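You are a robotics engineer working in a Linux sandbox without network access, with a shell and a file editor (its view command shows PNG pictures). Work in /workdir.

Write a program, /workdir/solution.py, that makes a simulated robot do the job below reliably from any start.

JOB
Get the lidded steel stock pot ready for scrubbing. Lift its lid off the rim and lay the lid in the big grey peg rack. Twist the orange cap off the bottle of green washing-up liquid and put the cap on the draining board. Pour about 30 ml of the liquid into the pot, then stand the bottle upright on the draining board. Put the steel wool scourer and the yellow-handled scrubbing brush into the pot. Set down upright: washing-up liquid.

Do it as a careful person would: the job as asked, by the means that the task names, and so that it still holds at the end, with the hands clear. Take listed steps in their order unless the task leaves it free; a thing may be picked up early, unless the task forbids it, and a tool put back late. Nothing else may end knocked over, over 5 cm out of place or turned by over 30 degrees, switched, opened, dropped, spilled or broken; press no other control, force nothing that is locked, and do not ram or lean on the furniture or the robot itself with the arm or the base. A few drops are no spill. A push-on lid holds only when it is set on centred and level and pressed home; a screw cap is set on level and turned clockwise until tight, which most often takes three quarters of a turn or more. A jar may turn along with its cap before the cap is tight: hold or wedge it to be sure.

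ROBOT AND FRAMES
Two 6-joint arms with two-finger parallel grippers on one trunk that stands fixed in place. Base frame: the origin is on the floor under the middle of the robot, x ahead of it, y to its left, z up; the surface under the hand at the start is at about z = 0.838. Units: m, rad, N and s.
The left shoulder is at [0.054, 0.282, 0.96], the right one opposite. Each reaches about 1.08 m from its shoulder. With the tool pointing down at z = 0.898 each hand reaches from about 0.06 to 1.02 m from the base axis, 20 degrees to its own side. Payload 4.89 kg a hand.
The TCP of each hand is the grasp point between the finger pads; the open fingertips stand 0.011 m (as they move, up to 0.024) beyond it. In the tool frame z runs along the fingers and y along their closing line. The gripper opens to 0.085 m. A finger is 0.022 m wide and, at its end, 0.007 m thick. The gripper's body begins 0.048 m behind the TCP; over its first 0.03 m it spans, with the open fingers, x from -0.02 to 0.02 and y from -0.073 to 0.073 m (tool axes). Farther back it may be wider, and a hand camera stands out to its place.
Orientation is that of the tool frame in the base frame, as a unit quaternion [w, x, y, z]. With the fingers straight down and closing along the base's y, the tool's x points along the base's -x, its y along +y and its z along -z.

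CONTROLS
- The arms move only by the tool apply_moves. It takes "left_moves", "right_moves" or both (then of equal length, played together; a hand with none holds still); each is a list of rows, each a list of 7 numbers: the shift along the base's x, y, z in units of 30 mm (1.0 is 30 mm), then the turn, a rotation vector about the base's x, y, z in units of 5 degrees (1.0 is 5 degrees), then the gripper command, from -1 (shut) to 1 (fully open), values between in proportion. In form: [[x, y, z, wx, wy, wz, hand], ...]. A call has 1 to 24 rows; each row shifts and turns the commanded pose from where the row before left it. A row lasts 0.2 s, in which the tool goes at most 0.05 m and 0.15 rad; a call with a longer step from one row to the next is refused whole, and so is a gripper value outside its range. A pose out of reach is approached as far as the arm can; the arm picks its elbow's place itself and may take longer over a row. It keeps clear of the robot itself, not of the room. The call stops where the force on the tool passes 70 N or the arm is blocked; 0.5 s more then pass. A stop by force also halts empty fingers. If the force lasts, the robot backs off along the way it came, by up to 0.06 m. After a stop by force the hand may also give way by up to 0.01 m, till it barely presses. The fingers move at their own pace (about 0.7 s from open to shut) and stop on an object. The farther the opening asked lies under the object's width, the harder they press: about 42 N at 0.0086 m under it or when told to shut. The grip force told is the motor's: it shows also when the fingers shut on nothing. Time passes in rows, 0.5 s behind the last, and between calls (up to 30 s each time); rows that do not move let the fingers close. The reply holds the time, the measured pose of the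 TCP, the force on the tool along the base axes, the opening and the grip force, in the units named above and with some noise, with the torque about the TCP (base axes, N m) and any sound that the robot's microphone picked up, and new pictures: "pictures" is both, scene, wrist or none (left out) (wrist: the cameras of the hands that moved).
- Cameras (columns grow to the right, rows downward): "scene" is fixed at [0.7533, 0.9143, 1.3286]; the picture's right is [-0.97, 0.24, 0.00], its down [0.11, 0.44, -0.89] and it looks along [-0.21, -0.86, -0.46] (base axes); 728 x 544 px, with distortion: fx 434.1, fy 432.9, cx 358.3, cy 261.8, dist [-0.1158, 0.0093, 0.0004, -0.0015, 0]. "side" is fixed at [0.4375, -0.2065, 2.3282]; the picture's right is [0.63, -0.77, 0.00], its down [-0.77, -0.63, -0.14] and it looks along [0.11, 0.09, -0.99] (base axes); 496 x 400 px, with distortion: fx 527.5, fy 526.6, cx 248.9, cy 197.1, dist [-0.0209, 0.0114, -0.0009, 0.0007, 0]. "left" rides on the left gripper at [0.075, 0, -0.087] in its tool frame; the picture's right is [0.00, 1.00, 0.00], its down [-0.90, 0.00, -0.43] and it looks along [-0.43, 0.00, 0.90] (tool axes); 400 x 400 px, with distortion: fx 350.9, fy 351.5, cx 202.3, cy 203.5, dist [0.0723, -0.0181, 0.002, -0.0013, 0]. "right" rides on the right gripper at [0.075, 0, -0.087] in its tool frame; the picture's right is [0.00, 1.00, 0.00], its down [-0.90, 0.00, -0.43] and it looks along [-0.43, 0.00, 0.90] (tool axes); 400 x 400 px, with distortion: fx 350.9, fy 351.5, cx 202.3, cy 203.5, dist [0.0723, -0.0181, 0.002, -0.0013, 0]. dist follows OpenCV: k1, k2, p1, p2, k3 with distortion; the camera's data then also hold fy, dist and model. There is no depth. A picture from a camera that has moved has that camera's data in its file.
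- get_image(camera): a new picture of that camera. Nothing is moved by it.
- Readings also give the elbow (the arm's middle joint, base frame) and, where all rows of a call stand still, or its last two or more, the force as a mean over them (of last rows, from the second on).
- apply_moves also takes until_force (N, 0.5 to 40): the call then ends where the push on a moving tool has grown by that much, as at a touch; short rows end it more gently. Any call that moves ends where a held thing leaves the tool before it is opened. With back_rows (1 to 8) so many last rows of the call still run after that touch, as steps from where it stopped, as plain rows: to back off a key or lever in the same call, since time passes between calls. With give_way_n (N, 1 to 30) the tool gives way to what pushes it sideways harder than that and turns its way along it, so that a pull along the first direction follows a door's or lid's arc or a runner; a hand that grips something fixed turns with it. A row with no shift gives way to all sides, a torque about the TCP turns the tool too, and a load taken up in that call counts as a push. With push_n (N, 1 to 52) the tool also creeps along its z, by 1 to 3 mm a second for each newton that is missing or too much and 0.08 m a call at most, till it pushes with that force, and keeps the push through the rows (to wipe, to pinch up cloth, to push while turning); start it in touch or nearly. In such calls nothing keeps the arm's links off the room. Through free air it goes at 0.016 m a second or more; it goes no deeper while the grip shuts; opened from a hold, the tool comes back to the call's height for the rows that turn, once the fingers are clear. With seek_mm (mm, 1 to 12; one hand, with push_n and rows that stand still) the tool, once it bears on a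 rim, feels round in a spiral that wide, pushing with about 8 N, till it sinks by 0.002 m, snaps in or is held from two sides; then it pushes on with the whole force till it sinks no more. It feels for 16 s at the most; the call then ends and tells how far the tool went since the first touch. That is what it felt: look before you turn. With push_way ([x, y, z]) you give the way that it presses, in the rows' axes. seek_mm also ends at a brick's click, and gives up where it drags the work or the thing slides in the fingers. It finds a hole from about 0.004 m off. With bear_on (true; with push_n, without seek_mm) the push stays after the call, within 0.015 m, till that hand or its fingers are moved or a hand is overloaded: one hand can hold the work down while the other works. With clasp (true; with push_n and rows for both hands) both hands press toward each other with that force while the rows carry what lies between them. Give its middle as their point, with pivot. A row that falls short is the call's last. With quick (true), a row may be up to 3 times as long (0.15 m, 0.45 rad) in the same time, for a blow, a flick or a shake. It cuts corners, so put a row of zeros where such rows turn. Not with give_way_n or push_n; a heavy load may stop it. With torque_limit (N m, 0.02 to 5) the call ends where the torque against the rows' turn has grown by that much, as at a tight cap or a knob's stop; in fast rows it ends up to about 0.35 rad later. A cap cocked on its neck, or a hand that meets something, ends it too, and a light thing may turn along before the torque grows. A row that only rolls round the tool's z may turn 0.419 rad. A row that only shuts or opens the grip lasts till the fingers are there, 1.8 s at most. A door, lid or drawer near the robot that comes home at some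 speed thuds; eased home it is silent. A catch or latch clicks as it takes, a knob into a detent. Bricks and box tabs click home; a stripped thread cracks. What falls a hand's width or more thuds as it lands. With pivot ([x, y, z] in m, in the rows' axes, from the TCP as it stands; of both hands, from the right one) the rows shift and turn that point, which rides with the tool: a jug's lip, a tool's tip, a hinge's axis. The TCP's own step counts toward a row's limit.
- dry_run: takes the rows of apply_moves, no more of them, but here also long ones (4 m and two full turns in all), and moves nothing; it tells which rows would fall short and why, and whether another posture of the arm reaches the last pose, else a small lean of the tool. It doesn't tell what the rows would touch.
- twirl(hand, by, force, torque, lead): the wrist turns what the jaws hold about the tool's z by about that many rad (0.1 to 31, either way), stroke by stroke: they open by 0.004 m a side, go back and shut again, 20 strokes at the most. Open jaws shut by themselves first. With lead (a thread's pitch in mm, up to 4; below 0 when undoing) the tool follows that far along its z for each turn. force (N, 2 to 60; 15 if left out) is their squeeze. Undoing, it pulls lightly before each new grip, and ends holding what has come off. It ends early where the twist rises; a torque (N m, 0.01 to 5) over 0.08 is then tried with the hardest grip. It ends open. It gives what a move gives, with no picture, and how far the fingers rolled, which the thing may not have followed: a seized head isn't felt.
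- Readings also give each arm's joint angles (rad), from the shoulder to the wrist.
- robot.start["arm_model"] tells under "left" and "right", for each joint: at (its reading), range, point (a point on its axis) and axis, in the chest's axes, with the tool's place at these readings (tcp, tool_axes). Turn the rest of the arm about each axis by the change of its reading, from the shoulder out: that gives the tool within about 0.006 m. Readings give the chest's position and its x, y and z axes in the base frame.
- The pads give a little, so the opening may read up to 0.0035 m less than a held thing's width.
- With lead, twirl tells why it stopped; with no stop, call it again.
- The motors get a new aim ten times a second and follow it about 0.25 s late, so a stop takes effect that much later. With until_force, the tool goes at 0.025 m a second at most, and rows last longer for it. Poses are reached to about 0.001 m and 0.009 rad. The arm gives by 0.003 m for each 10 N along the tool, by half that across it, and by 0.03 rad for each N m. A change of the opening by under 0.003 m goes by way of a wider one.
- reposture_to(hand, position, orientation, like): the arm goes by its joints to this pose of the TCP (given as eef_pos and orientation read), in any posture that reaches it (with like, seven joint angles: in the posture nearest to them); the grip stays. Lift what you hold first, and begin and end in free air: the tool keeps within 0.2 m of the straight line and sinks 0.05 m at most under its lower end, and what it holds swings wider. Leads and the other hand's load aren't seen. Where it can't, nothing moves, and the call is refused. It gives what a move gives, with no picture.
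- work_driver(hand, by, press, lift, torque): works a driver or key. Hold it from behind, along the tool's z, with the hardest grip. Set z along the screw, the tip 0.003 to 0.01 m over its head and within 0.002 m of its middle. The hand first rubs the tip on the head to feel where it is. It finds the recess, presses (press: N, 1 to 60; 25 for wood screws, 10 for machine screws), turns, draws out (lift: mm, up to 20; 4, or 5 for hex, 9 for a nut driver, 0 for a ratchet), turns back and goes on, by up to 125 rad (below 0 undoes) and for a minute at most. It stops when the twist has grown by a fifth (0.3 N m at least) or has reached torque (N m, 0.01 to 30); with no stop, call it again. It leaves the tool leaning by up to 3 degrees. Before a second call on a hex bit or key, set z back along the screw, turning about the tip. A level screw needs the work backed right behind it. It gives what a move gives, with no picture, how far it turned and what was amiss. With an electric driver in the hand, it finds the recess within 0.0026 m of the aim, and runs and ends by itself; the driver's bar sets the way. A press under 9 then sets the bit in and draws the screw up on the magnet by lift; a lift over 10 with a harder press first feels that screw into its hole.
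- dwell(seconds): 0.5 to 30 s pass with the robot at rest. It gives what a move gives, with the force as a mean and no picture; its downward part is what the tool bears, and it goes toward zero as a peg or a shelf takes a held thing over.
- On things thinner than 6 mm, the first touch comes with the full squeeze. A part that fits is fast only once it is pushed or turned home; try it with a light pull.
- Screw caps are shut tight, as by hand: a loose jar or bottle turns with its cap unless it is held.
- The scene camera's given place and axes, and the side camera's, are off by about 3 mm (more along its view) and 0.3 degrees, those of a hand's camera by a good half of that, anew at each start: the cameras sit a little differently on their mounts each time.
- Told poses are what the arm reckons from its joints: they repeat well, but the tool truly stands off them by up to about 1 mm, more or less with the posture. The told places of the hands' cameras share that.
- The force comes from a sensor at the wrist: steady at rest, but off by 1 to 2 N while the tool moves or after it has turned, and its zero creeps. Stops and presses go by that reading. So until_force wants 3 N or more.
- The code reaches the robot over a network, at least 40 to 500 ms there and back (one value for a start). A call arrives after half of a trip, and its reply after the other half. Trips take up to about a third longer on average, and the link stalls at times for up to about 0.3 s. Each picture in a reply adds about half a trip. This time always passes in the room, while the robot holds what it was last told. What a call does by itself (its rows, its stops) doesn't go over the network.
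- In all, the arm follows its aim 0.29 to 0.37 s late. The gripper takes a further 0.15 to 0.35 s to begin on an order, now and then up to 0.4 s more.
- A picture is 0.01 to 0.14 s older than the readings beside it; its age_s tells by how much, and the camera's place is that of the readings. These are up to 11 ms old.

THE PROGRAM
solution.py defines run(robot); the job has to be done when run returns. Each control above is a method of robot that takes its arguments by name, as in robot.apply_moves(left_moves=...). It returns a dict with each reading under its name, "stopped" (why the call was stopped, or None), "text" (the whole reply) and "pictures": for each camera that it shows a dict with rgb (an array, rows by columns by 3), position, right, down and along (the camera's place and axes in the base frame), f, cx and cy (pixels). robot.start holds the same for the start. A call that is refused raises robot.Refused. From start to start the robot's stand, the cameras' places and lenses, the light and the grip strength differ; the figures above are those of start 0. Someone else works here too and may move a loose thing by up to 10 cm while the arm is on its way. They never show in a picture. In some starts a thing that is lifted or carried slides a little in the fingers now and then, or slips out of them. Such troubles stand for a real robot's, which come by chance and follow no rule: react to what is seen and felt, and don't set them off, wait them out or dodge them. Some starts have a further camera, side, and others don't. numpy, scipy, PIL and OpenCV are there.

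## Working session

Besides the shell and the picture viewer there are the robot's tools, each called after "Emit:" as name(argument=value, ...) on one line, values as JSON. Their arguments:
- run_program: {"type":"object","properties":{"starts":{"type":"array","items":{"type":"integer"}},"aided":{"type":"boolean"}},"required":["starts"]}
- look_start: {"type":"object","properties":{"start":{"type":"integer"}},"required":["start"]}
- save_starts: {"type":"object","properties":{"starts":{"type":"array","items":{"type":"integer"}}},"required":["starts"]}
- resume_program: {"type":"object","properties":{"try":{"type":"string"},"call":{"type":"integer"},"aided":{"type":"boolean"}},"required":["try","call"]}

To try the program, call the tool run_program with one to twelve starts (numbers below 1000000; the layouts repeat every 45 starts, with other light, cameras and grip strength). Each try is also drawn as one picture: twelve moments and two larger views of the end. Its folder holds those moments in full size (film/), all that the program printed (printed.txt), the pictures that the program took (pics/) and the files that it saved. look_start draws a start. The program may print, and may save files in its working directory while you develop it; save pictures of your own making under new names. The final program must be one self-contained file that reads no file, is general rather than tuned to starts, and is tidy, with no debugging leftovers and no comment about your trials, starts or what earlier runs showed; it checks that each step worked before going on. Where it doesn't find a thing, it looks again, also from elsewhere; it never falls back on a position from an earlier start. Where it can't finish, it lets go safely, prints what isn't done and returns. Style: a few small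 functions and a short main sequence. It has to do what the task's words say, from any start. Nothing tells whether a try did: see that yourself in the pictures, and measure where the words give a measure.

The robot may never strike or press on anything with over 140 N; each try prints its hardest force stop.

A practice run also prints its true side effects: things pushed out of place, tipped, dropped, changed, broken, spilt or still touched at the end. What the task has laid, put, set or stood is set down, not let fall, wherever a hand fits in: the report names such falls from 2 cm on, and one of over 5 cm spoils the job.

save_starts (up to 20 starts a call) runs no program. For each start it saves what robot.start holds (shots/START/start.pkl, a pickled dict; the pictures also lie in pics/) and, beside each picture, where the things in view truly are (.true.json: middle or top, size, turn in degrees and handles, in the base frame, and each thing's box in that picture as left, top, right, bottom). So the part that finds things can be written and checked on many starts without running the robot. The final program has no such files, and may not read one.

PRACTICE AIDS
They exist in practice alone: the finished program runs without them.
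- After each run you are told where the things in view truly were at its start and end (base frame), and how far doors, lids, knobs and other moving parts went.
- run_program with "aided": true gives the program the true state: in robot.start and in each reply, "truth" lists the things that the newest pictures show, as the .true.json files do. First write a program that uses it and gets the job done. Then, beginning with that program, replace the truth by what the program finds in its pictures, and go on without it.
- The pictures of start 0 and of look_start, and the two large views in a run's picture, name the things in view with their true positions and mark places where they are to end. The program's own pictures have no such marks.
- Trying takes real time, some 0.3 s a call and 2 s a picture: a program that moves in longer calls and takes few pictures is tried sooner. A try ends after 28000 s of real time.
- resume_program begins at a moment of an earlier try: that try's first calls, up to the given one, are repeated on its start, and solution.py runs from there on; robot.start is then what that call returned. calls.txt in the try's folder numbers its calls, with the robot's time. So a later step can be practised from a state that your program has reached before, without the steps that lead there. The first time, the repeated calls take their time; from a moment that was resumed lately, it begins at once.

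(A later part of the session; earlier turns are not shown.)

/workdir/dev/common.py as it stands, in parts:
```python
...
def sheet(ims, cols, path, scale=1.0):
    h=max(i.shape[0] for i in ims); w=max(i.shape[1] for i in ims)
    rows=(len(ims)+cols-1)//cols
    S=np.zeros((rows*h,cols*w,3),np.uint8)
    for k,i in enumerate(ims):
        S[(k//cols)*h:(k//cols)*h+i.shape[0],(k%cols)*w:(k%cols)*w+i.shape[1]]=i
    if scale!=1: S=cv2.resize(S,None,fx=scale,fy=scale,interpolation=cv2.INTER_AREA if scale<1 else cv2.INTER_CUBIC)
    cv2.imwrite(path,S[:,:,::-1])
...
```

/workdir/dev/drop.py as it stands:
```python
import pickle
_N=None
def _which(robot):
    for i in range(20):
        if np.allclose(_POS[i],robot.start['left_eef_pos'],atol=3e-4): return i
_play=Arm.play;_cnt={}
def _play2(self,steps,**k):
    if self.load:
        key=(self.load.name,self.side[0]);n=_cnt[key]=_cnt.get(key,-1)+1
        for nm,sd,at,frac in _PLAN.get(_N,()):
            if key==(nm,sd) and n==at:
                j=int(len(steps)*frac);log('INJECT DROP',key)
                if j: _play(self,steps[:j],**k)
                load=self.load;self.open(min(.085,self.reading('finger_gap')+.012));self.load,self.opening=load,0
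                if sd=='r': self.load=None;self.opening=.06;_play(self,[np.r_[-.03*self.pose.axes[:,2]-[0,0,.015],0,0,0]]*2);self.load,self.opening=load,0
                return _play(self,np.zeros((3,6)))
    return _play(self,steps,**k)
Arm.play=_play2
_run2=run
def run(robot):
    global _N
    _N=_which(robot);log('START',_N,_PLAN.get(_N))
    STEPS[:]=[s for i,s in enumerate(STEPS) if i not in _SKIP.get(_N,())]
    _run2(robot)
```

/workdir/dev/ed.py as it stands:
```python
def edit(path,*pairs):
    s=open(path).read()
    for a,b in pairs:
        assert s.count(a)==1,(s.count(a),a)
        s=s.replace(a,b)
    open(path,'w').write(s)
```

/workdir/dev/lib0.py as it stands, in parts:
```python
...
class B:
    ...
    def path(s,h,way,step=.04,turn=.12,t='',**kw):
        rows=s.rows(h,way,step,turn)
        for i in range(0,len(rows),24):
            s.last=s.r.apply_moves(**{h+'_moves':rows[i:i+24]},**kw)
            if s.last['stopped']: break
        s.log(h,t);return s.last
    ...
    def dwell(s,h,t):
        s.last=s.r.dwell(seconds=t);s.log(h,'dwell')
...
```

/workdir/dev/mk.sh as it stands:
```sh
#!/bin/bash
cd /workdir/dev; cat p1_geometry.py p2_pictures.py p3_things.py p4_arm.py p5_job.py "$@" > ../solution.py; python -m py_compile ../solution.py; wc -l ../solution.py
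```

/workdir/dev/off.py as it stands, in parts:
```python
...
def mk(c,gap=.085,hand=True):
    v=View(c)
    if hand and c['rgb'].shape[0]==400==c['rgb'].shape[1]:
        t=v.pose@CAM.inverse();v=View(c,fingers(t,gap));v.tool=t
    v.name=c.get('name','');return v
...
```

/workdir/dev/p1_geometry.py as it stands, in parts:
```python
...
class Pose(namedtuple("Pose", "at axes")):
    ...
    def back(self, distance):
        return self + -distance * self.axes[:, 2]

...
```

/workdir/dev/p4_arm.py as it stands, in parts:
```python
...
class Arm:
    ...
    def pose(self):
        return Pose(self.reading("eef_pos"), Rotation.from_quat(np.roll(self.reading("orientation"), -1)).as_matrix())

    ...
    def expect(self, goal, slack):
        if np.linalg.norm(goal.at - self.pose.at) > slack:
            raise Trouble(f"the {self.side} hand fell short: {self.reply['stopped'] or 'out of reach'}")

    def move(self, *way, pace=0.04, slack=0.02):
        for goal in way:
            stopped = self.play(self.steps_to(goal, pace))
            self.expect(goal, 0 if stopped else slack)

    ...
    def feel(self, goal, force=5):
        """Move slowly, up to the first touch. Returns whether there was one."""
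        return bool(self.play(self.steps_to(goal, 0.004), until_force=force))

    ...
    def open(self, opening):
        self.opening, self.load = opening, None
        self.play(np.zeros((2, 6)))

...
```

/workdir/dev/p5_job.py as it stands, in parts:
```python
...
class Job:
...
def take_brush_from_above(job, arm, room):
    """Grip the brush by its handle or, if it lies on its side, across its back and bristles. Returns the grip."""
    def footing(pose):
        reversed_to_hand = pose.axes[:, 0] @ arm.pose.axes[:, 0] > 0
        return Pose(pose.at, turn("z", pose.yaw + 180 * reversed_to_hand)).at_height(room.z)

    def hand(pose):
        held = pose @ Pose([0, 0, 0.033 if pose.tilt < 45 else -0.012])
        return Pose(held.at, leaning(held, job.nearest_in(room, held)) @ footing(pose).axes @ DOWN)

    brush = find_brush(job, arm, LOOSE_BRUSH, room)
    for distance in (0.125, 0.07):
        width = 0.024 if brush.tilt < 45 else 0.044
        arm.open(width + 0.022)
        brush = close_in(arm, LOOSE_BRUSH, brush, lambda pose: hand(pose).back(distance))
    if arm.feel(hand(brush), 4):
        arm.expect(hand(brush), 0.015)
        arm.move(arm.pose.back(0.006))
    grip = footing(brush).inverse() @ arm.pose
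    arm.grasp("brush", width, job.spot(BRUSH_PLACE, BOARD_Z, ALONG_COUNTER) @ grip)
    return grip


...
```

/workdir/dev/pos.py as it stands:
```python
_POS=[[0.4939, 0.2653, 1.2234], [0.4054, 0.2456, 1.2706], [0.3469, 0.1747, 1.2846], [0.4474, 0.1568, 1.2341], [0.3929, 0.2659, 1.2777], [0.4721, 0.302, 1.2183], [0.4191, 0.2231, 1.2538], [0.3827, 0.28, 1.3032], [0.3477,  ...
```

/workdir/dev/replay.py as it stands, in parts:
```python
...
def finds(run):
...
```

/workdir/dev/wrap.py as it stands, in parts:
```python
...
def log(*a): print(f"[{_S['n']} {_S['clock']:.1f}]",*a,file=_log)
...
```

```bash
cd /workdir/dev; cat > /tmp/e.py <<'E'
import sys;sys.path.insert(0,'/workdir/dev')
from ed import edit
edit('/workdir/dev/p5_job.py',
("""    if arm.feel(hand(brush), 4):
        arm.expect(hand(brush), 0.015)
        arm.move(arm.pose.back(0.006))
""","""    if arm.feel(hand(brush), 4):        # by a wall, the fingers get further when less open
        arm.open(width + 0.004)
        arm.feel(hand(brush), 4)
        arm.expect(hand(brush), 0.018)
        arm.move(arm.pose.back(0.004))
"""))
E
python /tmp/e.py
cat > plan.py <<'E'
_PLAN={3:[('brush','l',2,.35)],4:[('brush','l',2,.5)]}
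_SKIP={3:(2,3)}
E
cat > still.py <<'E'
_run3=run
def run(robot):
    _run3(robot)
    for i in range(6):
        robot.dwell(seconds=.5);r=robot.get_image(camera='left')
        log('STILL',*[(t['name'][:9],t['centre'],t['yaw'],t['tilt']) for t in r.get('truth',[]) if 'scou' in t['name'] or 'brush' in t['name']])
E
./mk.sh wrap.py pos.py plan.py drop.py still.py
```

```text
991 ../solution.py
```

Emit:
run_program(starts=[3,4,0,1,2,10,303], aided=true)

```text
start 3: the program ran to its end; ended at 568 s after 243 calls; force stops 0; side effects: none; picture: runs/027_start3/film.png
truly, at the start (base frame, m): stock pot lid middle [0.596, 0.313, 0.768], turned -90.0 degrees; grey peg rack top [0.634, -0.316, 0.852], turned -90.0 degrees; washing-up liquid middle [0.63, 0.01, 0.96], turned -90.0 degrees; stock pot middle [0.604, 0.317, 0.65], turned 0.0 degrees; draining board top [0.64, -0.25, 0.84], turned -90.0 degrees; steel wool scourer middle [0.8, 0.01, 0.854], turned 0.0 degrees; scrubbing brush middle [0.76, -0.417, 0.967], turned -90.0 degrees; lid middle [0.63, 0.01, 1.071], turned -90.0 degrees
truly, at the end (base frame, m): stock pot lid middle [0.607, -0.21, 0.955], turned -90.0 degrees; grey peg rack top [0.634, -0.316, 0.852], turned -90.0 degrees; washing-up liquid middle [0.63, 0.01, 0.96], turned -90.0 degrees; stock pot middle [0.59, 0.301, 0.649], turned 6.0 degrees; draining board top [0.64, -0.25, 0.84], turned -90.0 degrees; steel wool scourer middle [0.637, 0.339, 0.576], turned 33.0 degrees; stock pot top [0.594, 0.304, 0.559], turned 6.0 degrees; scrubbing brush middle [0.551, 0.258, 0.581], turned -53.0 degrees; lid middle [0.63, 0.01, 1.071], turned -90.0 degrees; swing spout middle [0.927, 0.408, 1.15], turned to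 0.0 degrees (shut 0.0, open 125.0); soap button middle [0.966, 0.406, 1.203], slid to -0.0 (shut 0.0, open 0.012); spout tap lever middle [0.978, 0.509, 1.037], turned to 0.0 degrees (shut 0.0, open 100.0); cold tap lever middle [0.967, 0.517, 0.91], turned to 100.0 degrees (shut 0.0, open 100.0)
truly, parts that move: swing spout turns from 0 (shut) to 125 (open) degrees: 0 at the start, 0 to 0 on the way, 0 at the end; dishwasher drain key slides from 0 (shut) to 2 (open) mm: -0 at the start, -0 to -0 on the way, -0 at the end; dishwasher cycle key slides from 0 (shut) to 2 (open) mm: -0 at the start, -0 to -0 on the way, -0 at the end; soap button slides from 0 (shut) to 12 (open) mm: -0 at the start, -0 to -0 on the way, -0 at the end; spout tap lever turns from 0 (shut) to 100 (open) degrees: 0 at the start, 0 to 0 on the way, 0 at the end; cold tap lever turns from 0 (shut) to 100 (open) degrees: 100 at the start, 100 to 100 on the way, 100 at the end; dishwasher power key slides from 0 (shut) to 2 (open) mm: -0 at the start, -0 to -0 on the way, -0 at the end; sink lamp switch turns from -5 (shut) to 5 (open) degrees: 5 at the start, 5 to 5 on the way, 5 at the end
Trouble: the brush is not in the fingers
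The pot is ready for scrubbing.

start 4: the program ran to its end; ended at 572 s after 293 calls; force stops 0; side effects: none; picture: runs/027_start4/film.png
truly, at the start (base frame, m): stock pot lid middle [0.596, 0.413, 0.768], turned -90.0 degrees; grey peg rack top [0.634, -0.216, 0.852], turned -90.0 degrees; washing-up liquid middle [0.63, 0.11, 0.96], turned -90.0 degrees; stock pot middle [0.604, 0.417, 0.65], turned 0.0 degrees; draining board top [0.64, -0.15, 0.84], turned -90.0 degrees; steel wool scourer middle [0.8, 0.11, 0.854], turned 0.0 degrees; scrubbing brush middle [0.76, -0.317, 0.967], turned -90.0 degrees; lid middle [0.63, 0.11, 1.071], turned -90.0 degrees
truly, at the end (base frame, m): stock pot lid middle [0.612, -0.113, 0.955], turned -90.0 degrees; grey peg rack top [0.634, -0.216, 0.852], turned -90.0 degrees; washing-up liquid middle [0.635, 0.109, 0.96], turned -93.0 degrees; stock pot middle [0.592, 0.402, 0.649], turned 7.0 degrees; draining board top [0.64, -0.15, 0.84], turned -90.0 degrees; steel wool scourer middle [0.607, 0.41, 0.575], turned -86.0 degrees; stock pot top [0.596, 0.404, 0.559], turned 7.0 degrees; scrubbing brush middle [0.548, 0.386, 0.598], turned -79.0 degrees; lid middle [0.495, 0.106, 0.853], turned 89.0 degrees; swing spout middle [0.927, 0.508, 1.15], turned to 0.0 degrees (shut 0.0, open 125.0); cold tap lever middle [0.967, 0.617, 0.91], turned to 100.0 degrees (shut 0.0, open 100.0); spout tap lever middle [0.978, 0.609, 1.037], turned to 0.0 degrees (shut 0.0, open 100.0); soap button middle [0.966, 0.506, 1.203], slid to -0.0 (shut 0.0, open 0.012)
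truly, parts that move: swing spout turns from 0 (shut) to 125 (open) degrees: 0 at the start, 0 to 0 on the way, 0 at the end; soap button slides from 0 (shut) to 12 (open) mm: -0 at the start, -0 to -0 on the way, -0 at the end; spout tap lever turns from 0 (shut) to 100 (open) degrees: 0 at the start, 0 to 0 on the way, 0 at the end; cold tap lever turns from 0 (shut) to 100 (open) degrees: 100 at the start, 100 to 100 on the way, 100 at the end; sink lamp switch turns from -5 (shut) to 5 (open) degrees: 5 at the start, 5 to 5 on the way, 5 at the end; soap dispenser lid turns from 0 (shut) to 80 (open) degrees: -0 at the start, -0 to -0 on the way, -0 at the end
The bottle's level shows 31 ml poured.
Trouble: the brush is not in the fingers
The pot is ready for scrubbing.

start 0: the program ran to its end; ended at 377 s after 193 calls; force stops 0; side effects: none; picture: runs/027_start0/film.png
truly, at the start (base frame, m): stock pot lid middle [0.596, 0.313, 0.768], turned -90.0 degrees; grey peg rack top [0.634, -0.316, 0.852], turned -90.0 degrees; washing-up liquid middle [0.63, 0.01, 0.96], turned -90.0 degrees; stock pot middle [0.604, 0.317, 0.65], turned 0.0 degrees; draining board top [0.64, -0.25, 0.84], turned -90.0 degrees; steel wool scourer middle [0.8, 0.01, 0.854], turned 0.0 degrees; scrubbing brush middle [0.76, -0.417, 0.967], turned -90.0 degrees; lid middle [0.63, 0.01, 1.071], turned -90.0 degrees
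truly, at the end (base frame, m): stock pot lid middle [0.606, -0.212, 0.955], turned -90.0 degrees; grey peg rack top [0.634, -0.316, 0.852], turned -90.0 degrees; washing-up liquid middle [0.632, 0.003, 0.96], turned -94.0 degrees; stock pot middle [0.604, 0.317, 0.65], turned 0.0 degrees; draining board top [0.64, -0.25, 0.84], turned -90.0 degrees; steel wool scourer middle [0.628, 0.3, 0.574], turned -8.0 degrees; stock pot top [0.609, 0.319, 0.559], turned 0.0 degrees; scrubbing brush middle [0.549, 0.279, 0.603], turned -64.0 degrees; lid middle [0.492, 0.008, 0.853], turned 77.0 degrees; swing spout middle [0.927, 0.408, 1.15], turned to 0.0 degrees (shut 0.0, open 125.0); soap button middle [0.966, 0.406, 1.203], slid to -0.0 (shut 0.0, open 0.012); spout tap lever middle [0.978, 0.509, 1.037], turned to 0.0 degrees (shut 0.0, open 100.0); cold tap lever middle [0.967, 0.517, 0.91], turned to 100.0 degrees (shut 0.0, open 100.0); worn yellow sponge middle [0.982, 0.126, 0.862]
truly, parts that move: swing spout turns from 0 (shut) to 125 (open) degrees: 0 at the start, 0 to 0 on the way, 0 at the end; soap button slides from 0 (shut) to 12 (open) mm: -0 at the start, -0 to -0 on the way, -0 at the end; spout tap lever turns from 0 (shut) to 100 (open) degrees: 0 at the start, 0 to 0 on the way, 0 at the end; cold tap lever turns from 0 (shut) to 100 (open) degrees: 100 at the start, 100 to 100 on the way, 100 at the end; sink lamp switch turns from -5 (shut) to 5 (open) degrees: 5 at the start, 5 to 5 on the way, 5 at the end; soap dispenser lid turns from 0 (shut) to 80 (open) degrees: -0 at the start, -0 to -0 on the way, -0 at the end
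The bottle's level shows 33 ml poured.
The pot is ready for scrubbing.

start 1: the program ran to its end; ended at 545 s after 245 calls; force stops 0; side effects: none; picture: runs/027_start1/film.png
truly, at the start (base frame, m): stock pot lid middle [0.596, 0.413, 0.768], turned -90.0 degrees; grey peg rack top [0.634, -0.216, 0.852], turned -90.0 degrees; washing-up liquid middle [0.63, 0.11, 0.96], turned -90.0 degrees; stock pot middle [0.604, 0.417, 0.65], turned 0.0 degrees; draining board top [0.64, -0.15, 0.84], turned -90.0 degrees; steel wool scourer middle [0.8, 0.11, 0.854], turned 0.0 degrees; scrubbing brush middle [0.76, -0.317, 0.967], turned -90.0 degrees; lid middle [0.63, 0.11, 1.071], turned -90.0 degrees; grey peg rack middle [0.634, -0.216, 0.891], turned -90.0 degrees
truly, at the end (base frame, m): stock pot lid middle [0.608, -0.113, 0.955], turned -90.0 degrees; grey peg rack top [0.634, -0.216, 0.852], turned -90.0 degrees; washing-up liquid middle [0.626, 0.114, 0.96], turned -86.0 degrees; stock pot middle [0.604, 0.417, 0.65], turned 0.0 degrees; draining board top [0.64, -0.15, 0.84], turned -90.0 degrees; steel wool scourer middle [0.566, 0.412, 0.571], turned 6.0 degrees; stock pot top [0.609, 0.419, 0.559], turned 0.0 degrees; scrubbing brush middle [0.569, 0.375, 0.621], turned -66.0 degrees; lid middle [0.496, 0.105, 0.853], turned 98.0 degrees; swing spout middle [0.927, 0.508, 1.15], turned to 0.0 degrees (shut 0.0, open 125.0); spout tap lever middle [0.978, 0.609, 1.037], turned to 0.0 degrees (shut 0.0, open 100.0); cold tap lever middle [0.967, 0.617, 0.91], turned to 100.0 degrees (shut 0.0, open 100.0); soap button middle [0.966, 0.506, 1.203], slid to -0.0 (shut 0.0, open 0.012)
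truly, parts that move: swing spout turns from 0 (shut) to 125 (open) degrees: 0 at the start, 0 to 0 on the way, 0 at the end; soap button slides from 0 (shut) to 12 (open) mm: -0 at the start, -0 to -0 on the way, -0 at the end; spout tap lever turns from 0 (shut) to 100 (open) degrees: 0 at the start, 0 to 0 on the way, 0 at the end; cold tap lever turns from 0 (shut) to 100 (open) degrees: 100 at the start, 100 to 100 on the way, 100 at the end; sink lamp switch turns from -5 (shut) to 5 (open) degrees: 5 at the start, 5 to 5 on the way, 5 at the end; soap dispenser lid turns from 0 (shut) to 80 (open) degrees: -0 at the start, -0 to -0 on the way, -0 at the end
The bottle's level shows 32 ml poured.
Trouble: the brush is not in the fingers
Trouble: the brush is not to be seen
The pot is ready for scrubbing.

start 2: the program ran to its end; ended at 383 s after 192 calls; force stops 0; side effects: none; picture: runs/027_start2/film.png
truly, at the start (base frame, m): stock pot lid middle [0.596, 0.363, 0.768], turned -90.0 degrees; grey peg rack top [0.634, -0.266, 0.852], turned -90.0 degrees; washing-up liquid middle [0.63, 0.06, 0.96], turned -90.0 degrees; stock pot middle [0.604, 0.367, 0.65], turned 0.0 degrees; draining board top [0.64, -0.2, 0.84], turned -90.0 degrees; steel wool scourer middle [0.8, 0.06, 0.854], turned 0.0 degrees; scrubbing brush middle [0.76, -0.367, 0.967], turned -90.0 degrees; lid middle [0.63, 0.06, 1.071], turned -90.0 degrees
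truly, at the end (base frame, m): stock pot lid middle [0.609, -0.155, 0.955], turned -90.0 degrees; grey peg rack top [0.634, -0.266, 0.852], turned -90.0 degrees; washing-up liquid middle [0.628, 0.055, 0.96], turned -91.0 degrees; stock pot middle [0.604, 0.367, 0.65], turned 0.0 degrees; draining board top [0.64, -0.2, 0.84], turned -90.0 degrees; steel wool scourer middle [0.622, 0.332, 0.573], turned -43.0 degrees; stock pot top [0.609, 0.369, 0.559], turned 0.0 degrees; scrubbing brush middle [0.544, 0.335, 0.604], turned -69.0 degrees; lid middle [0.489, 0.054, 0.853], turned 80.0 degrees; swing spout middle [0.927, 0.458, 1.15], turned to 0.0 degrees (shut 0.0, open 125.0); spout tap lever middle [0.978, 0.559, 1.037], turned to 0.0 degrees (shut 0.0, open 100.0); soap button middle [0.966, 0.456, 1.203], slid to -0.0 (shut 0.0, open 0.012); cold tap lever middle [0.967, 0.567, 0.91], turned to 100.0 degrees (shut 0.0, open 100.0)
truly, parts that move: swing spout turns from 0 (shut) to 125 (open) degrees: 0 at the start, 0 to 0 on the way, 0 at the end; soap button slides from 0 (shut) to 12 (open) mm: -0 at the start, -0 to -0 on the way, -0 at the end; spout tap lever turns from 0 (shut) to 100 (open) degrees: 0 at the start, 0 to 0 on the way, 0 at the end; cold tap lever turns from 0 (shut) to 100 (open) degrees: 100 at the start, 100 to 100 on the way, 100 at the end; sink lamp switch turns from -5 (shut) to 5 (open) degrees: 5 at the start, 5 to 5 on the way, 5 at the end; soap dispenser lid turns from 0 (shut) to 80 (open) degrees: -0 at the start, -0 to -0 on the way, -0 at the end
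The bottle's level shows 30 ml poured.
The pot is ready for scrubbing.

start 10: the program ran to its end; ended at 368 s after 197 calls; force stops 0; side effects: scrub brush was dropped, not set down; scrubbing brush was let fall 37 cm into its place; picture: runs/027_start10/film.png
truly, at the start (base frame, m): stock pot lid middle [0.596, 0.413, 0.768], turned -90.0 degrees; grey peg rack top [0.634, -0.216, 0.852], turned -90.0 degrees; washing-up liquid middle [0.63, 0.11, 0.96], turned -90.0 degrees; stock pot middle [0.604, 0.417, 0.65], turned 0.0 degrees; draining board top [0.64, -0.15, 0.84], turned -90.0 degrees; steel wool scourer middle [0.8, 0.11, 0.854], turned 0.0 degrees; scrubbing brush middle [0.76, -0.317, 0.967], turned -90.0 degrees; lid middle [0.63, 0.11, 1.071], turned -90.0 degrees
truly, at the end (base frame, m): stock pot lid middle [0.602, -0.104, 0.955], turned -90.0 degrees; grey peg rack top [0.634, -0.216, 0.852], turned -90.0 degrees; washing-up liquid middle [0.625, 0.107, 0.96], turned -95.0 degrees; stock pot middle [0.604, 0.417, 0.65], turned 0.0 degrees; draining board top [0.64, -0.15, 0.84], turned -90.0 degrees; steel wool scourer middle [0.592, 0.381, 0.572], turned -132.0 degrees; stock pot top [0.609, 0.419, 0.559], turned 0.0 degrees; scrubbing brush middle [0.543, 0.395, 0.595], turned -79.0 degrees; lid middle [0.486, 0.109, 0.853], turned 78.0 degrees; swing spout middle [0.927, 0.508, 1.15], turned to 0.0 degrees (shut 0.0, open 125.0); spout tap lever middle [0.978, 0.609, 1.037], turned to 0.0 degrees (shut 0.0, open 100.0); soap button middle [0.966, 0.506, 1.203], slid to -0.0 (shut 0.0, open 0.012); cold tap lever middle [0.967, 0.617, 0.91], turned to 100.0 degrees (shut 0.0, open 100.0); worn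 yellow sponge middle [0.982, 0.226, 0.862]
truly, parts that move: swing spout turns from 0 (shut) to 125 (open) degrees: 0 at the start, 0 to 0 on the way, 0 at the end; soap button slides from 0 (shut) to 12 (open) mm: -0 at the start, -0 to -0 on the way, -0 at the end; spout tap lever turns from 0 (shut) to 100 (open) degrees: 0 at the start, 0 to 0 on the way, 0 at the end; cold tap lever turns from 0 (shut) to 100 (open) degrees: 100 at the start, 100 to 100 on the way, 100 at the end; sink lamp switch turns from -5 (shut) to 5 (open) degrees: 5 at the start, 5 to 5 on the way, 5 at the end; soap dispenser lid turns from 0 (shut) to 80 (open) degrees: -0 at the start, -0 to -0 on the way, -0 at the end
The bottle's level shows 28 ml poured.
Trouble: the brush is not in the fingers
The pot is ready for scrubbing.

start 303: the program ran to its end; ended at 414 s after 192 calls; force stops 0; side effects: none; picture: runs/027_start303/film.png
truly, at the start (base frame, m): stock pot lid middle [0.596, 0.363, 0.768], turned -90.0 degrees; grey peg rack top [0.634, -0.266, 0.852], turned -90.0 degrees; washing-up liquid middle [0.63, 0.06, 0.96], turned -90.0 degrees; stock pot middle [0.604, 0.367, 0.65], turned 0.0 degrees; draining board top [0.64, -0.2, 0.84], turned -90.0 degrees; steel wool scourer middle [0.8, 0.06, 0.854], turned 0.0 degrees; scrubbing brush middle [0.76, -0.367, 0.967], turned -90.0 degrees; lid middle [0.63, 0.06, 1.071], turned -90.0 degrees
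truly, at the end (base frame, m): stock pot lid middle [0.606, -0.164, 0.955], turned -90.0 degrees; grey peg rack top [0.634, -0.266, 0.852], turned -90.0 degrees; washing-up liquid middle [0.627, 0.058, 0.96], turned -95.0 degrees; stock pot middle [0.604, 0.367, 0.65], turned 0.0 degrees; draining board top [0.64, -0.2, 0.84], turned -90.0 degrees; steel wool scourer middle [0.629, 0.367, 0.575], turned 21.0 degrees; stock pot top [0.609, 0.369, 0.559], turned 0.0 degrees; scrubbing brush middle [0.553, 0.322, 0.604], turned -56.0 degrees; lid middle [0.486, 0.052, 0.853], turned 88.0 degrees; swing spout middle [0.927, 0.458, 1.15], turned to 0.0 degrees (shut 0.0, open 125.0); spout tap lever middle [0.978, 0.559, 1.037], turned to 0.0 degrees (shut 0.0, open 100.0); soap button middle [0.966, 0.456, 1.203], slid to -0.0 (shut 0.0, open 0.012); cold tap lever middle [0.967, 0.567, 0.91], turned to 100.0 degrees (shut 0.0, open 100.0); worn yellow sponge middle [0.982, 0.176, 0.862]
truly, parts that move: swing spout turns from 0 (shut) to 125 (open) degrees: 0 at the start, 0 to 0 on the way, 0 at the end; soap button slides from 0 (shut) to 12 (open) mm: -0 at the start, -0 to -0 on the way, -0 at the end; spout tap lever turns from 0 (shut) to 100 (open) degrees: 0 at the start, 0 to 0 on the way, 0 at the end; cold tap lever turns from 0 (shut) to 100 (open) degrees: 100 at the start, 100 to 100 on the way, 100 at the end; sink lamp switch turns from -5 (shut) to 5 (open) degrees: 5 at the start, 5 to 5 on the way, 5 at the end; soap dispenser lid turns from 0 (shut) to 80 (open) degrees: -0 at the start, -0 to -0 on the way, -0 at the end
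The bottle's level shows 28 ml poured.
The pot is ready for scrubbing.
```

```bash
cd /workdir/dev; for r in 027_start10 027_start1 012_start2 015_start113; do echo == $r; grep -v 'TRUE.*\(dish\|tap\|soap\|swing\|lamp\|sponge\|basket\|cutlery\|scourer\)' ../runs/$r/log.txt | grep -B13 -A3 -m1 'TROUBLE the brush is not in' | sed 's/scrubbing //; s/ cpu.*//' | cut -c1-200; done; grep -h STILL ../runs/027_start{0,1,2,10,303,4}/log.txt | awk 'NR%2==0' | cut -c1-150
```

```text
== 027_start10
[165 321.9] mv l [0.4158, 0.1425, 1.0303] F [-2.0, -1.7, -1.0] gap 0.0461  
[166 322.8] mv l [0.414, 0.1359, 1.0292] F [-1.9, -1.8, -2.0] gap 0.0461  
[167 322.8] FIND brush ok 0.87 [0.415  0.1368 0.871 ] yaw -89.7 tilt 0.0
[168 326.0] mv l [0.414, 0.136, 1.0293] F [-1.9, -1.6, -1.9] gap 0.0461  
[169 327.0] mv l [0.4146, 0.1372, 0.9733] F [-2.1, -1.8, -1.5] gap 0.0461  
[170 327.0] FIND brush ok 0.90 [0.4144 0.1371 0.871 ] yaw -89.7 tilt 0.0
[171 333.9] mv l [0.4152, 0.1367, 0.9032] F [-0.2, -0.7, 0.7] gap 0.0461  
[172 335.8] mv l [0.4151, 0.1367, 0.903] F [-0.1, -0.6, 0.0] gap 0.0272  
[173 338.3]   TRUE brush [0.415, 0.129, 1.002] -90.0 0
[173 338.3] mv l [0.4151, 0.1369, 1.0232] F [-0.3, 0.2, -2.0] gap 0.0272  
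[174 338.3] FIND pot's rim ok 0.46 [0.5958 0.4174 0.7503] yaw -0.3 tilt 4.2
[175 341.0]   TRUE brush [0.546, 0.386, 1.014] -77.0 11
[175 341.0] mv l [0.549, 0.394, 1.0282] F [-0.4, -0.4, -1.3] gap 0.0301  
[175 341.0] TROUBLE the brush is not in the fingers
[176 342.6] dwell l [0.5488, 0.3937, 1.028] F [-0.3, 0.4, -0.3] gap 0.0301  
[177 343.5] mv r [0.3196, -0.3299, 1.1994] F [-2.1, -1.2, -3.4] gap 0.0452  
[178 345.1] dwell l [0.5487, 0.3937, 1.028] F [-0.5, -0.2, -0.3] gap 0.0301  
== 027_start1
[162 369.1] mv l [0.597, 0.4132, 1.1305] F [-0.3, 0.0, -0.7] gap 0.08  
[163 372.6] mv l [0.4194, 0.1394, 1.1306] F [0.7, -1.5, -1.8] gap 0.08  
[164 374.3] mv l [0.4193, 0.1403, 1.0302] F [0.7, -1.6, -0.9] gap 0.08  
[165 374.3] FIND brush ok 0.93 [0.4194 0.1392 0.871 ] yaw -89.7 tilt 0.0
[166 380.0] mv l [0.4193, 0.1402, 1.0302] F [0.9, -1.4, -1.8] gap 0.046  
[167 381.2] mv l [0.4196, 0.1391, 1.029] F [0.8, -1.7, -1.6] gap 0.046  
[168 381.2] FIND brush ok 0.93 [0.4193 0.1397 0.871 ] yaw -89.4 tilt 0.0
[169 385.7] mv l [0.4196, 0.139, 1.029] F [0.3, -2.1, -1.9] gap 0.046  
[170 387.1] mv l [0.4188, 0.1395, 0.9738] F [1.0, -1.5, -1.7] gap 0.046  
[171 387.1] FIND brush ok 0.92 [0.4196 0.139  0.871 ] yaw -89.9 tilt 0.0
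[172 394.9] mv l [0.4192, 0.1396, 0.9031] F [0.3, 0.7, 0.1] gap 0.046  
[173 397.2]   TRUE brush [0.422, 0.128, 0.884] -90.0 5
[173 397.2] mv l [0.4191, 0.1397, 0.9028] F [0.0, 0.7, -0.4] gap 0.0299  
[173 397.2] TROUBLE the brush is not in the fingers
[174 399.1]   TRUE brush [0.429, 0.128, 0.888] -90.0 16
[174 399.1] dwell l [0.4191, 0.1397, 0.9028] F [0.6, 0.1, -0.3] gap 0.0308  
[175 400.3] mv r [0.3199, -0.3302, 1.1998] F [-1.3, 3.6, -1.0] gap 0.0453  
== 012_start2
[147 292.9] mv l [0.5955, 0.3634, 1.0021] F [-0.2, 0.3, -1.1] gap 0.0605  
[148 294.5] mv l [0.5959, 0.3638, 1.1296] F [-0.7, 0.0, -1.5] gap 0.0605  
[149 297.9] mv l [0.4168, 0.0875, 1.1298] F [3.0, -3.3, -0.5] gap 0.0605  
[150 299.3] mv l [0.4175, 0.0872, 1.048] F [2.7, -3.5, -0.2] gap 0.0605  
[151 299.3] FIND brush ok 0.84 [0.427  0.0922 0.915 ] yaw -94.3 tilt 0.0
[152 301.2] mv l [0.4268, 0.0922, 0.9579] F [2.7, -3.8, 0.2] gap 0.0605  
[153 301.2] FIND brush ok 0.93 [0.427 0.092 0.915] yaw -94.1 tilt 0.0
[154 305.0] mv l [0.4266, 0.0926, 0.9135] F [0.3, 0.2, 0.0] gap 0.0605  
[155 307.2] mv l [0.4267, 0.0926, 0.9137] F [0.6, 0.0, 0.3] gap 0.0256  
[156 308.7]   TRUE brush [0.426, 0.08, 0.921] -94.0 1
[156 308.7] mv l [0.4263, 0.0927, 0.953] F [0.2, 0.1, -2.1] gap 0.0256  
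[157 311.0]   TRUE brush [0.491, 0.224, 0.574] 151.0 106
[157 311.0] mv l [0.4864, 0.2527, 0.9833] F [0.3, -0.4, -0.3] gap 0.0 STOP stopped in row 5 (left hand): the held thing left the tool; the commanded pose is now the measured one NOTE heard: thud
[157 311.0] TROUBLE the brush is not in the fingers
[158 312.7] dwell l [0.4864, 0.2527, 0.9832] F [0.4, -0.1, -0.4] gap 0.0  
[159 313.8] mv r [0.3194, -0.3297, 1.1998] F [0.3, 2.0, -3.2] gap 0.0451  
[160 315.4] dwell l [0.4864, 0.2527, 0.9832] F [0.1, -0.3, -0.3] gap 0.0  
== 015_start113
[155 325.7] mv l [0.5987, 0.3629, 1.1306] F [-0.8, 0.3, -0.4] gap 0.0449  
[156 329.0] mv l [0.4162, 0.0869, 1.1292] F [2.1, 2.0, -1.1] gap 0.0449  
[157 330.6] mv l [0.4164, 0.0864, 1.0383] F [2.3, 1.5, -0.3] gap 0.0449  
[158 330.6] FIND brush ok 0.84 [0.4013 0.085  0.84  ] yaw -98.5 tilt 0.0
[159 332.6] mv l [0.4008, 0.0849, 1.0382] F [2.4, 1.9, -1.3] gap 0.0449  
[160 332.6] FIND brush ok 0.84 [0.4039 0.084  0.84  ] yaw -98.5 tilt 0.0
[161 334.6] mv l [0.4041, 0.0837, 0.9678] F [2.0, 1.6, -0.6] gap 0.0449  
[162 334.6] FIND brush ok 0.90 [0.4022 0.0857 0.84  ] yaw -95.9 tilt 0.0
[163 338.9] mv l [0.4029, 0.0851, 0.9128] F [0.2, -0.1, 0.3] gap 0.0449  
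[164 341.0]   TRUE brush [0.397, 0.077, 0.888] -96.0 10
[164 341.0] mv l [0.4031, 0.0853, 0.9136] F [0.2, -0.1, 1.8] gap 0.026  
[165 343.2]   TRUE brush [0.403, 0.076, 0.882] -98.0 3
[165 343.2] mv l [0.403, 0.0857, 1.0092] F [0.1, -0.4, 0.1] gap 0.0 STOP stopped in row 7 (left hand): the held thing left the tool; the commanded pose is now the measured one 
[165 343.2] TROUBLE the brush is not in the fingers
[166 345.0] dwell l [0.4026, 0.0857, 1.0094] F [-0.3, -0.2, 0.2] gap 0.0  
[167 346.1] mv r [0.32, -0.33, 1.1998] F [3.9, 1.7, 0.1] gap 0.0456  
[168 347.9] dwell l [0.4026, 0.0857, 1.0094] F [-0.3, -0.2, -0.2] gap 0.0  
[181 365.3] STILL ('steel woo', [0.628, 0.3, 0.574], -8.0, 3) ('scrubbing', [0.549, 0.279, 0.603], -64.0, 49)
[181 365.3] STILL ('steel woo', [0.628, 0.3, 0.574], -8.0, 3) ('scrubbing', [0.549, 0.279, 0.603], -64.0, 49)
[181 365.3] STILL ('steel woo', [0.628, 0.3, 0.574], -8.0, 3) ('scrubbing', [0.549, 0.279, 0.603], -64.0, 49)
[233 529.4] STILL ('steel woo', [0.566, 0.412, 0.571], 6.0, 3) ('scrubbing', [0.569, 0.375, 0.621], -66.0, 23)
[233 529.4] STILL ('steel woo', [0.566, 0.412, 0.571], 6.0, 3) ('scrubbing', [0.569, 0.375, 0.621], -66.0, 23)
[233 529.4] STILL ('steel woo', [0.566, 0.412, 0.571], 6.0, 3) ('scrubbing', [0.569, 0.375, 0.621], -66.0, 23)
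[180 372.5] STILL ('steel woo', [0.622, 0.332, 0.573], -43.0, 3) ('scrubbing', [0.544, 0.335, 0.604], -69.0, 41)
[180 372.5] STILL ('steel woo', [0.622, 0.332, 0.573], -43.0, 3) ('scrubbing', [0.544, 0.335, 0.604], -69.0, 41)
[180 372.5] STILL ('steel woo', [0.622, 0.332, 0.573], -43.0, 3) ('scrubbing', [0.544, 0.335, 0.604], -69.0, 41)
[185 358.5] STILL ('steel woo', [0.592, 0.381, 0.572], -132.0, 3) ('scrubbing', [0.543, 0.395, 0.595], -79.0, 148)
[185 358.5] STILL ('steel woo', [0.592, 0.381, 0.572], -132.0, 3) ('scrubbing', [0.543, 0.395, 0.595], -79.0, 148)
[185 358.5] STILL ('steel woo', [0.592, 0.381, 0.572], -132.0, 3) ('scrubbing', [0.543, 0.395, 0.595], -79.0, 148)
[180 399.4] STILL ('steel woo', [0.629, 0.367, 0.575], 21.0, 3) ('scrubbing', [0.553, 0.322, 0.604], -56.0, 41)
[180 399.4] STILL ('steel woo', [0.629, 0.367, 0.575], 21.0, 3) ('scrubbing', [0.553, 0.322, 0.604], -56.0, 41)
[180 399.4] STILL ('steel woo', [0.629, 0.367, 0.575], 21.0, 3) ('scrubbing', [0.553, 0.322, 0.604], -56.0, 41)
[281 562.6] STILL ('steel woo', [0.622, 0.425, 0.576], -65.0, 1) ('scrubbing', [0.549, 0.386, 0.598], -79.0, 3)
[281 562.6] STILL ('steel woo', [0.609, 0.421, 0.575], -70.0, 3) ('scrubbing', [0.548, 0.386, 0.598], -79.0, 3)
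[281 562.6] STILL ('steel woo', [0.606, 0.412, 0.575], -87.0, 1) ('scrubbing', [0.548, 0.386, 0.598], -79.0, 3)
```

```bash
cd /workdir/dev; for r in 027_start0 027_start2 027_start303; do echo == $r; sed -n '/== put_scourer/,$p' ../runs/$r/log.txt | grep 'TRUE.*\(scourer\|brush\)\|STOP\|=====' | tail -22| sed 's/scrubbing //; s/steel wool //; s/stopped in.*//' | cut -c1-110; done; grep -n "def put_brush" -A14 v2/p5_job.py; grep -n "def lower_into" -A12 v2/p5_job.py; grep -n "lower_into_pot(job" v2/p5_job.py
```

```text
== 027_start0
[143 279.8]   TRUE scourer [0.639, 0.329, 0.801] 24.0 6
[144 285.4]   TRUE scourer [0.644, 0.331, 0.706] 24.0 6
[145 291.0]   TRUE scourer [0.649, 0.334, 0.609] 24.0 6
[146 293.6]   TRUE scourer [0.651, 0.335, 0.579] 24.0 6
[146 293.6] mv l [0.6501, 0.3345, 0.5826] F [0.4, 0.1, -0.8] gap 0.0652 STOP 
[147 295.2]   TRUE scourer [0.637, 0.336, 0.576] 23.0 3
[148 296.4]   TRUE scourer [0.633, 0.323, 0.577] 12.0 3
[149 298.4]   TRUE scourer [0.62, 0.309, 0.574] 14.0 3
[153 304.1] ===== put_brush real 640
[168 336.9]   TRUE brush [0.421, 0.031, 1.002] -90.0 2
[170 340.1]   TRUE brush [0.56, 0.279, 1.008] -64.0 6
[171 341.9]   TRUE brush [0.567, 0.282, 0.824] -64.0 5
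[172 347.5]   TRUE brush [0.572, 0.283, 0.728] -64.0 5
[173 353.1]   TRUE brush [0.577, 0.286, 0.632] -64.0 5
[174 354.4]   TRUE brush [0.577, 0.286, 0.629] -64.0 6
[174 354.4] mv l [0.575, 0.2929, 0.6511] F [0.1, -0.2, 0.3] gap 0.0263 STOP 
[175 355.9]   TRUE brush [0.572, 0.284, 0.625] -64.0 8
[176 357.1]   TRUE scourer [0.63, 0.311, 0.576] 1.0 3
[176 357.1]   TRUE brush [0.549, 0.28, 0.603] -64.0 49
[177 359.1]   TRUE scourer [0.628, 0.302, 0.575] -5.0 4
[178 361.1]   TRUE scourer [0.628, 0.3, 0.574] -8.0 3
[181 365.3] ===== end real 796
== 027_start2
[144 295.8]   TRUE scourer [0.648, 0.39, 0.609] 26.0 1
[145 298.4]   TRUE scourer [0.649, 0.391, 0.579] 26.0 7
[145 298.4] mv l [0.6459, 0.3893, 0.5822] F [0.1, -0.1, -0.4] gap 0.0653 STOP 
[146 300.3]   TRUE scourer [0.631, 0.381, 0.581] 15.0 13
[147 301.6]   TRUE scourer [0.653, 0.364, 0.577] 4.0 4
[148 303.7]   TRUE scourer [0.642, 0.358, 0.576] -12.0 4
[149 306.1]   TRUE scourer [0.619, 0.35, 0.575] -27.0 4
[150 307.8]   TRUE scourer [0.605, 0.337, 0.574] -34.0 3
[151 309.4]   TRUE scourer [0.602, 0.337, 0.573] -29.0 3
[152 309.4] ===== put_brush real 702
[167 343.6]   TRUE brush [0.424, 0.077, 1.002] -95.0 1
[169 346.7]   TRUE brush [0.552, 0.333, 1.008] -71.0 6
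[170 348.5]   TRUE brush [0.563, 0.335, 0.824] -71.0 6
[171 354.2]   TRUE brush [0.567, 0.338, 0.728] -71.0 6
[172 359.8]   TRUE brush [0.573, 0.34, 0.633] -71.0 6
[173 361.1] mv l [0.5706, 0.3487, 0.6547] F [0.2, 0.1, 0.8] gap 0.0256 STOP 
[174 362.8]   TRUE scourer [0.605, 0.338, 0.573] -28.0 3
[174 362.8]   TRUE brush [0.571, 0.341, 0.626] -71.0 14
[175 364.0]   TRUE scourer [0.623, 0.345, 0.575] -48.0 3
[175 364.0]   TRUE brush [0.544, 0.335, 0.604] -69.0 41
[176 366.1]   TRUE scourer [0.622, 0.332, 0.573] -43.0 3
[180 372.5] ===== end real 843
== 027_start303
[140 302.9]   TRUE scourer [0.793, 0.166, 0.988] -5.0 1
[142 306.1]   TRUE scourer [0.629, 0.378, 0.981] 24.0 1
[143 308.1]   TRUE scourer [0.638, 0.383, 0.797] 24.0 1
[144 313.8]   TRUE scourer [0.643, 0.385, 0.701] 24.0 1
[145 319.6]   TRUE scourer [0.647, 0.387, 0.605] 24.0 1
[146 322.2]   TRUE scourer [0.649, 0.388, 0.578] 24.0 2
[146 322.2] mv l [0.648, 0.388, 0.5812] F [0.0, -0.2, -0.3] gap 0.0656 STOP 
[147 324.0]   TRUE scourer [0.639, 0.383, 0.576] 25.0 4
[148 325.4]   TRUE scourer [0.631, 0.375, 0.575] 28.0 3
[149 327.6]   TRUE scourer [0.625, 0.364, 0.575] 21.0 3
[150 330.2]   TRUE scourer [0.617, 0.362, 0.574] 25.0 3
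[153 334.0] ===== put_brush real 725
[168 370.1]   TRUE brush [0.413, 0.075, 1.002] -89.0 1
[170 373.7]   TRUE brush [0.564, 0.326, 1.005] -58.0 6
[171 375.6]   TRUE brush [0.571, 0.33, 0.821] -58.0 6
[172 381.4]   TRUE brush [0.576, 0.333, 0.724] -58.0 6
[173 387.4]   TRUE brush [0.581, 0.335, 0.63] -58.0 6
[173 387.4] mv l [0.5784, 0.3407, 0.6543] F [0.3, 0.0, 0.1] gap 0.0253 STOP 
[174 389.3]   TRUE brush [0.576, 0.332, 0.627] -58.0 7
[175 390.6]   TRUE scourer [0.629, 0.367, 0.575] 21.0 3
[175 390.6]   TRUE brush [0.553, 0.322, 0.604] -56.0 41
[180 399.4] ===== end real 851
356:def put_brush(job):
357-    left, place = job.left, job.spot(BRUSH_PLACE, BOARD_Z, ALONG_COUNTER)
358-    find_pot(job)
359-    grip = take_brush(left, TOP_GRIP, place, 0.15, (place @ TOP_GRIP).back(0.125), place)
360-    left.lift(0.12)
361-    lower_into_pot(job, Pose([0, 0.032, 0.005], turn("y", 5)) @ grip, left.reading("finger_gap") + 0.02)
362-
363-
364-# ---------------------------------------------------------------- the job
365-
366-STEPS = [
367-    ("find the rack", find_rack, lambda job: job.rack is not None),
368-    ("lay the lid in the rack", lay_lid, lid_is_in_rack),
369-    ("twist the cap off and put it on the draining board", remove_cap, cap_is_on_board),
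370-    ("pour the liquid and stand the bottle on the draining board", pour, dose_is_poured),
299:def lower_into_pot(job, hand, opening):
300-    """Set the load down on the pot's floor. The hand's pose is given from its middle, with y uphill."""
301-    left, axis = job.left, job.pot.axes[:, 2]
302-    uphill = turn("z", np.clip(np.degrees(np.arctan2(axis[0], -axis[1])), -90, 0))
303-    goal = job.pot.back(POT_DEPTH) @ Pose(axes=uphill) @ hand
304-    confirm_pot(job)
305-    left.move(goal + 0.4 * axis, goal + (POT_DEPTH + 0.03) * axis)
306-    left.touch(goal)
307-    left.release(opening, back=0.04)
308-    left.move(left.pose + 0.22 * axis)
309-
310-
311-def draw_scourer(arm, scourer, place):
299:def lower_into_pot(job, hand, opening):
353:    lower_into_pot(job, Pose([0.012, -0.042, 0.024], turn("x", -12) @ turn("y", 5) @ DOWN), 0.077)
361:    lower_into_pot(job, Pose([0, 0.032, 0.005], turn("y", 5)) @ grip, left.reading("finger_gap") + 0.02)
```

```bash
cd /workdir/dev; cat > t28.py <<'E'
from replay import *
rows=[]
for r in sys.argv[1:]:
    F=[f for f in finds(r) if f['name'] in('open pot',) or f['pose'].at[2]<.62][-4:]
    rows.append(np.vstack([cv2.resize((np.clip(mk(pic(f['file'])).rgb,0,1)*255).astype(np.uint8)[90:270,110:290],(250,250)) for f in F]))
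cv2.imwrite('/tmp/sheet.png',np.hstack(rows)[...,::-1])
E
python t28.py 027_start{0,1,2,4,10,303}
```

```text
(no output)
```

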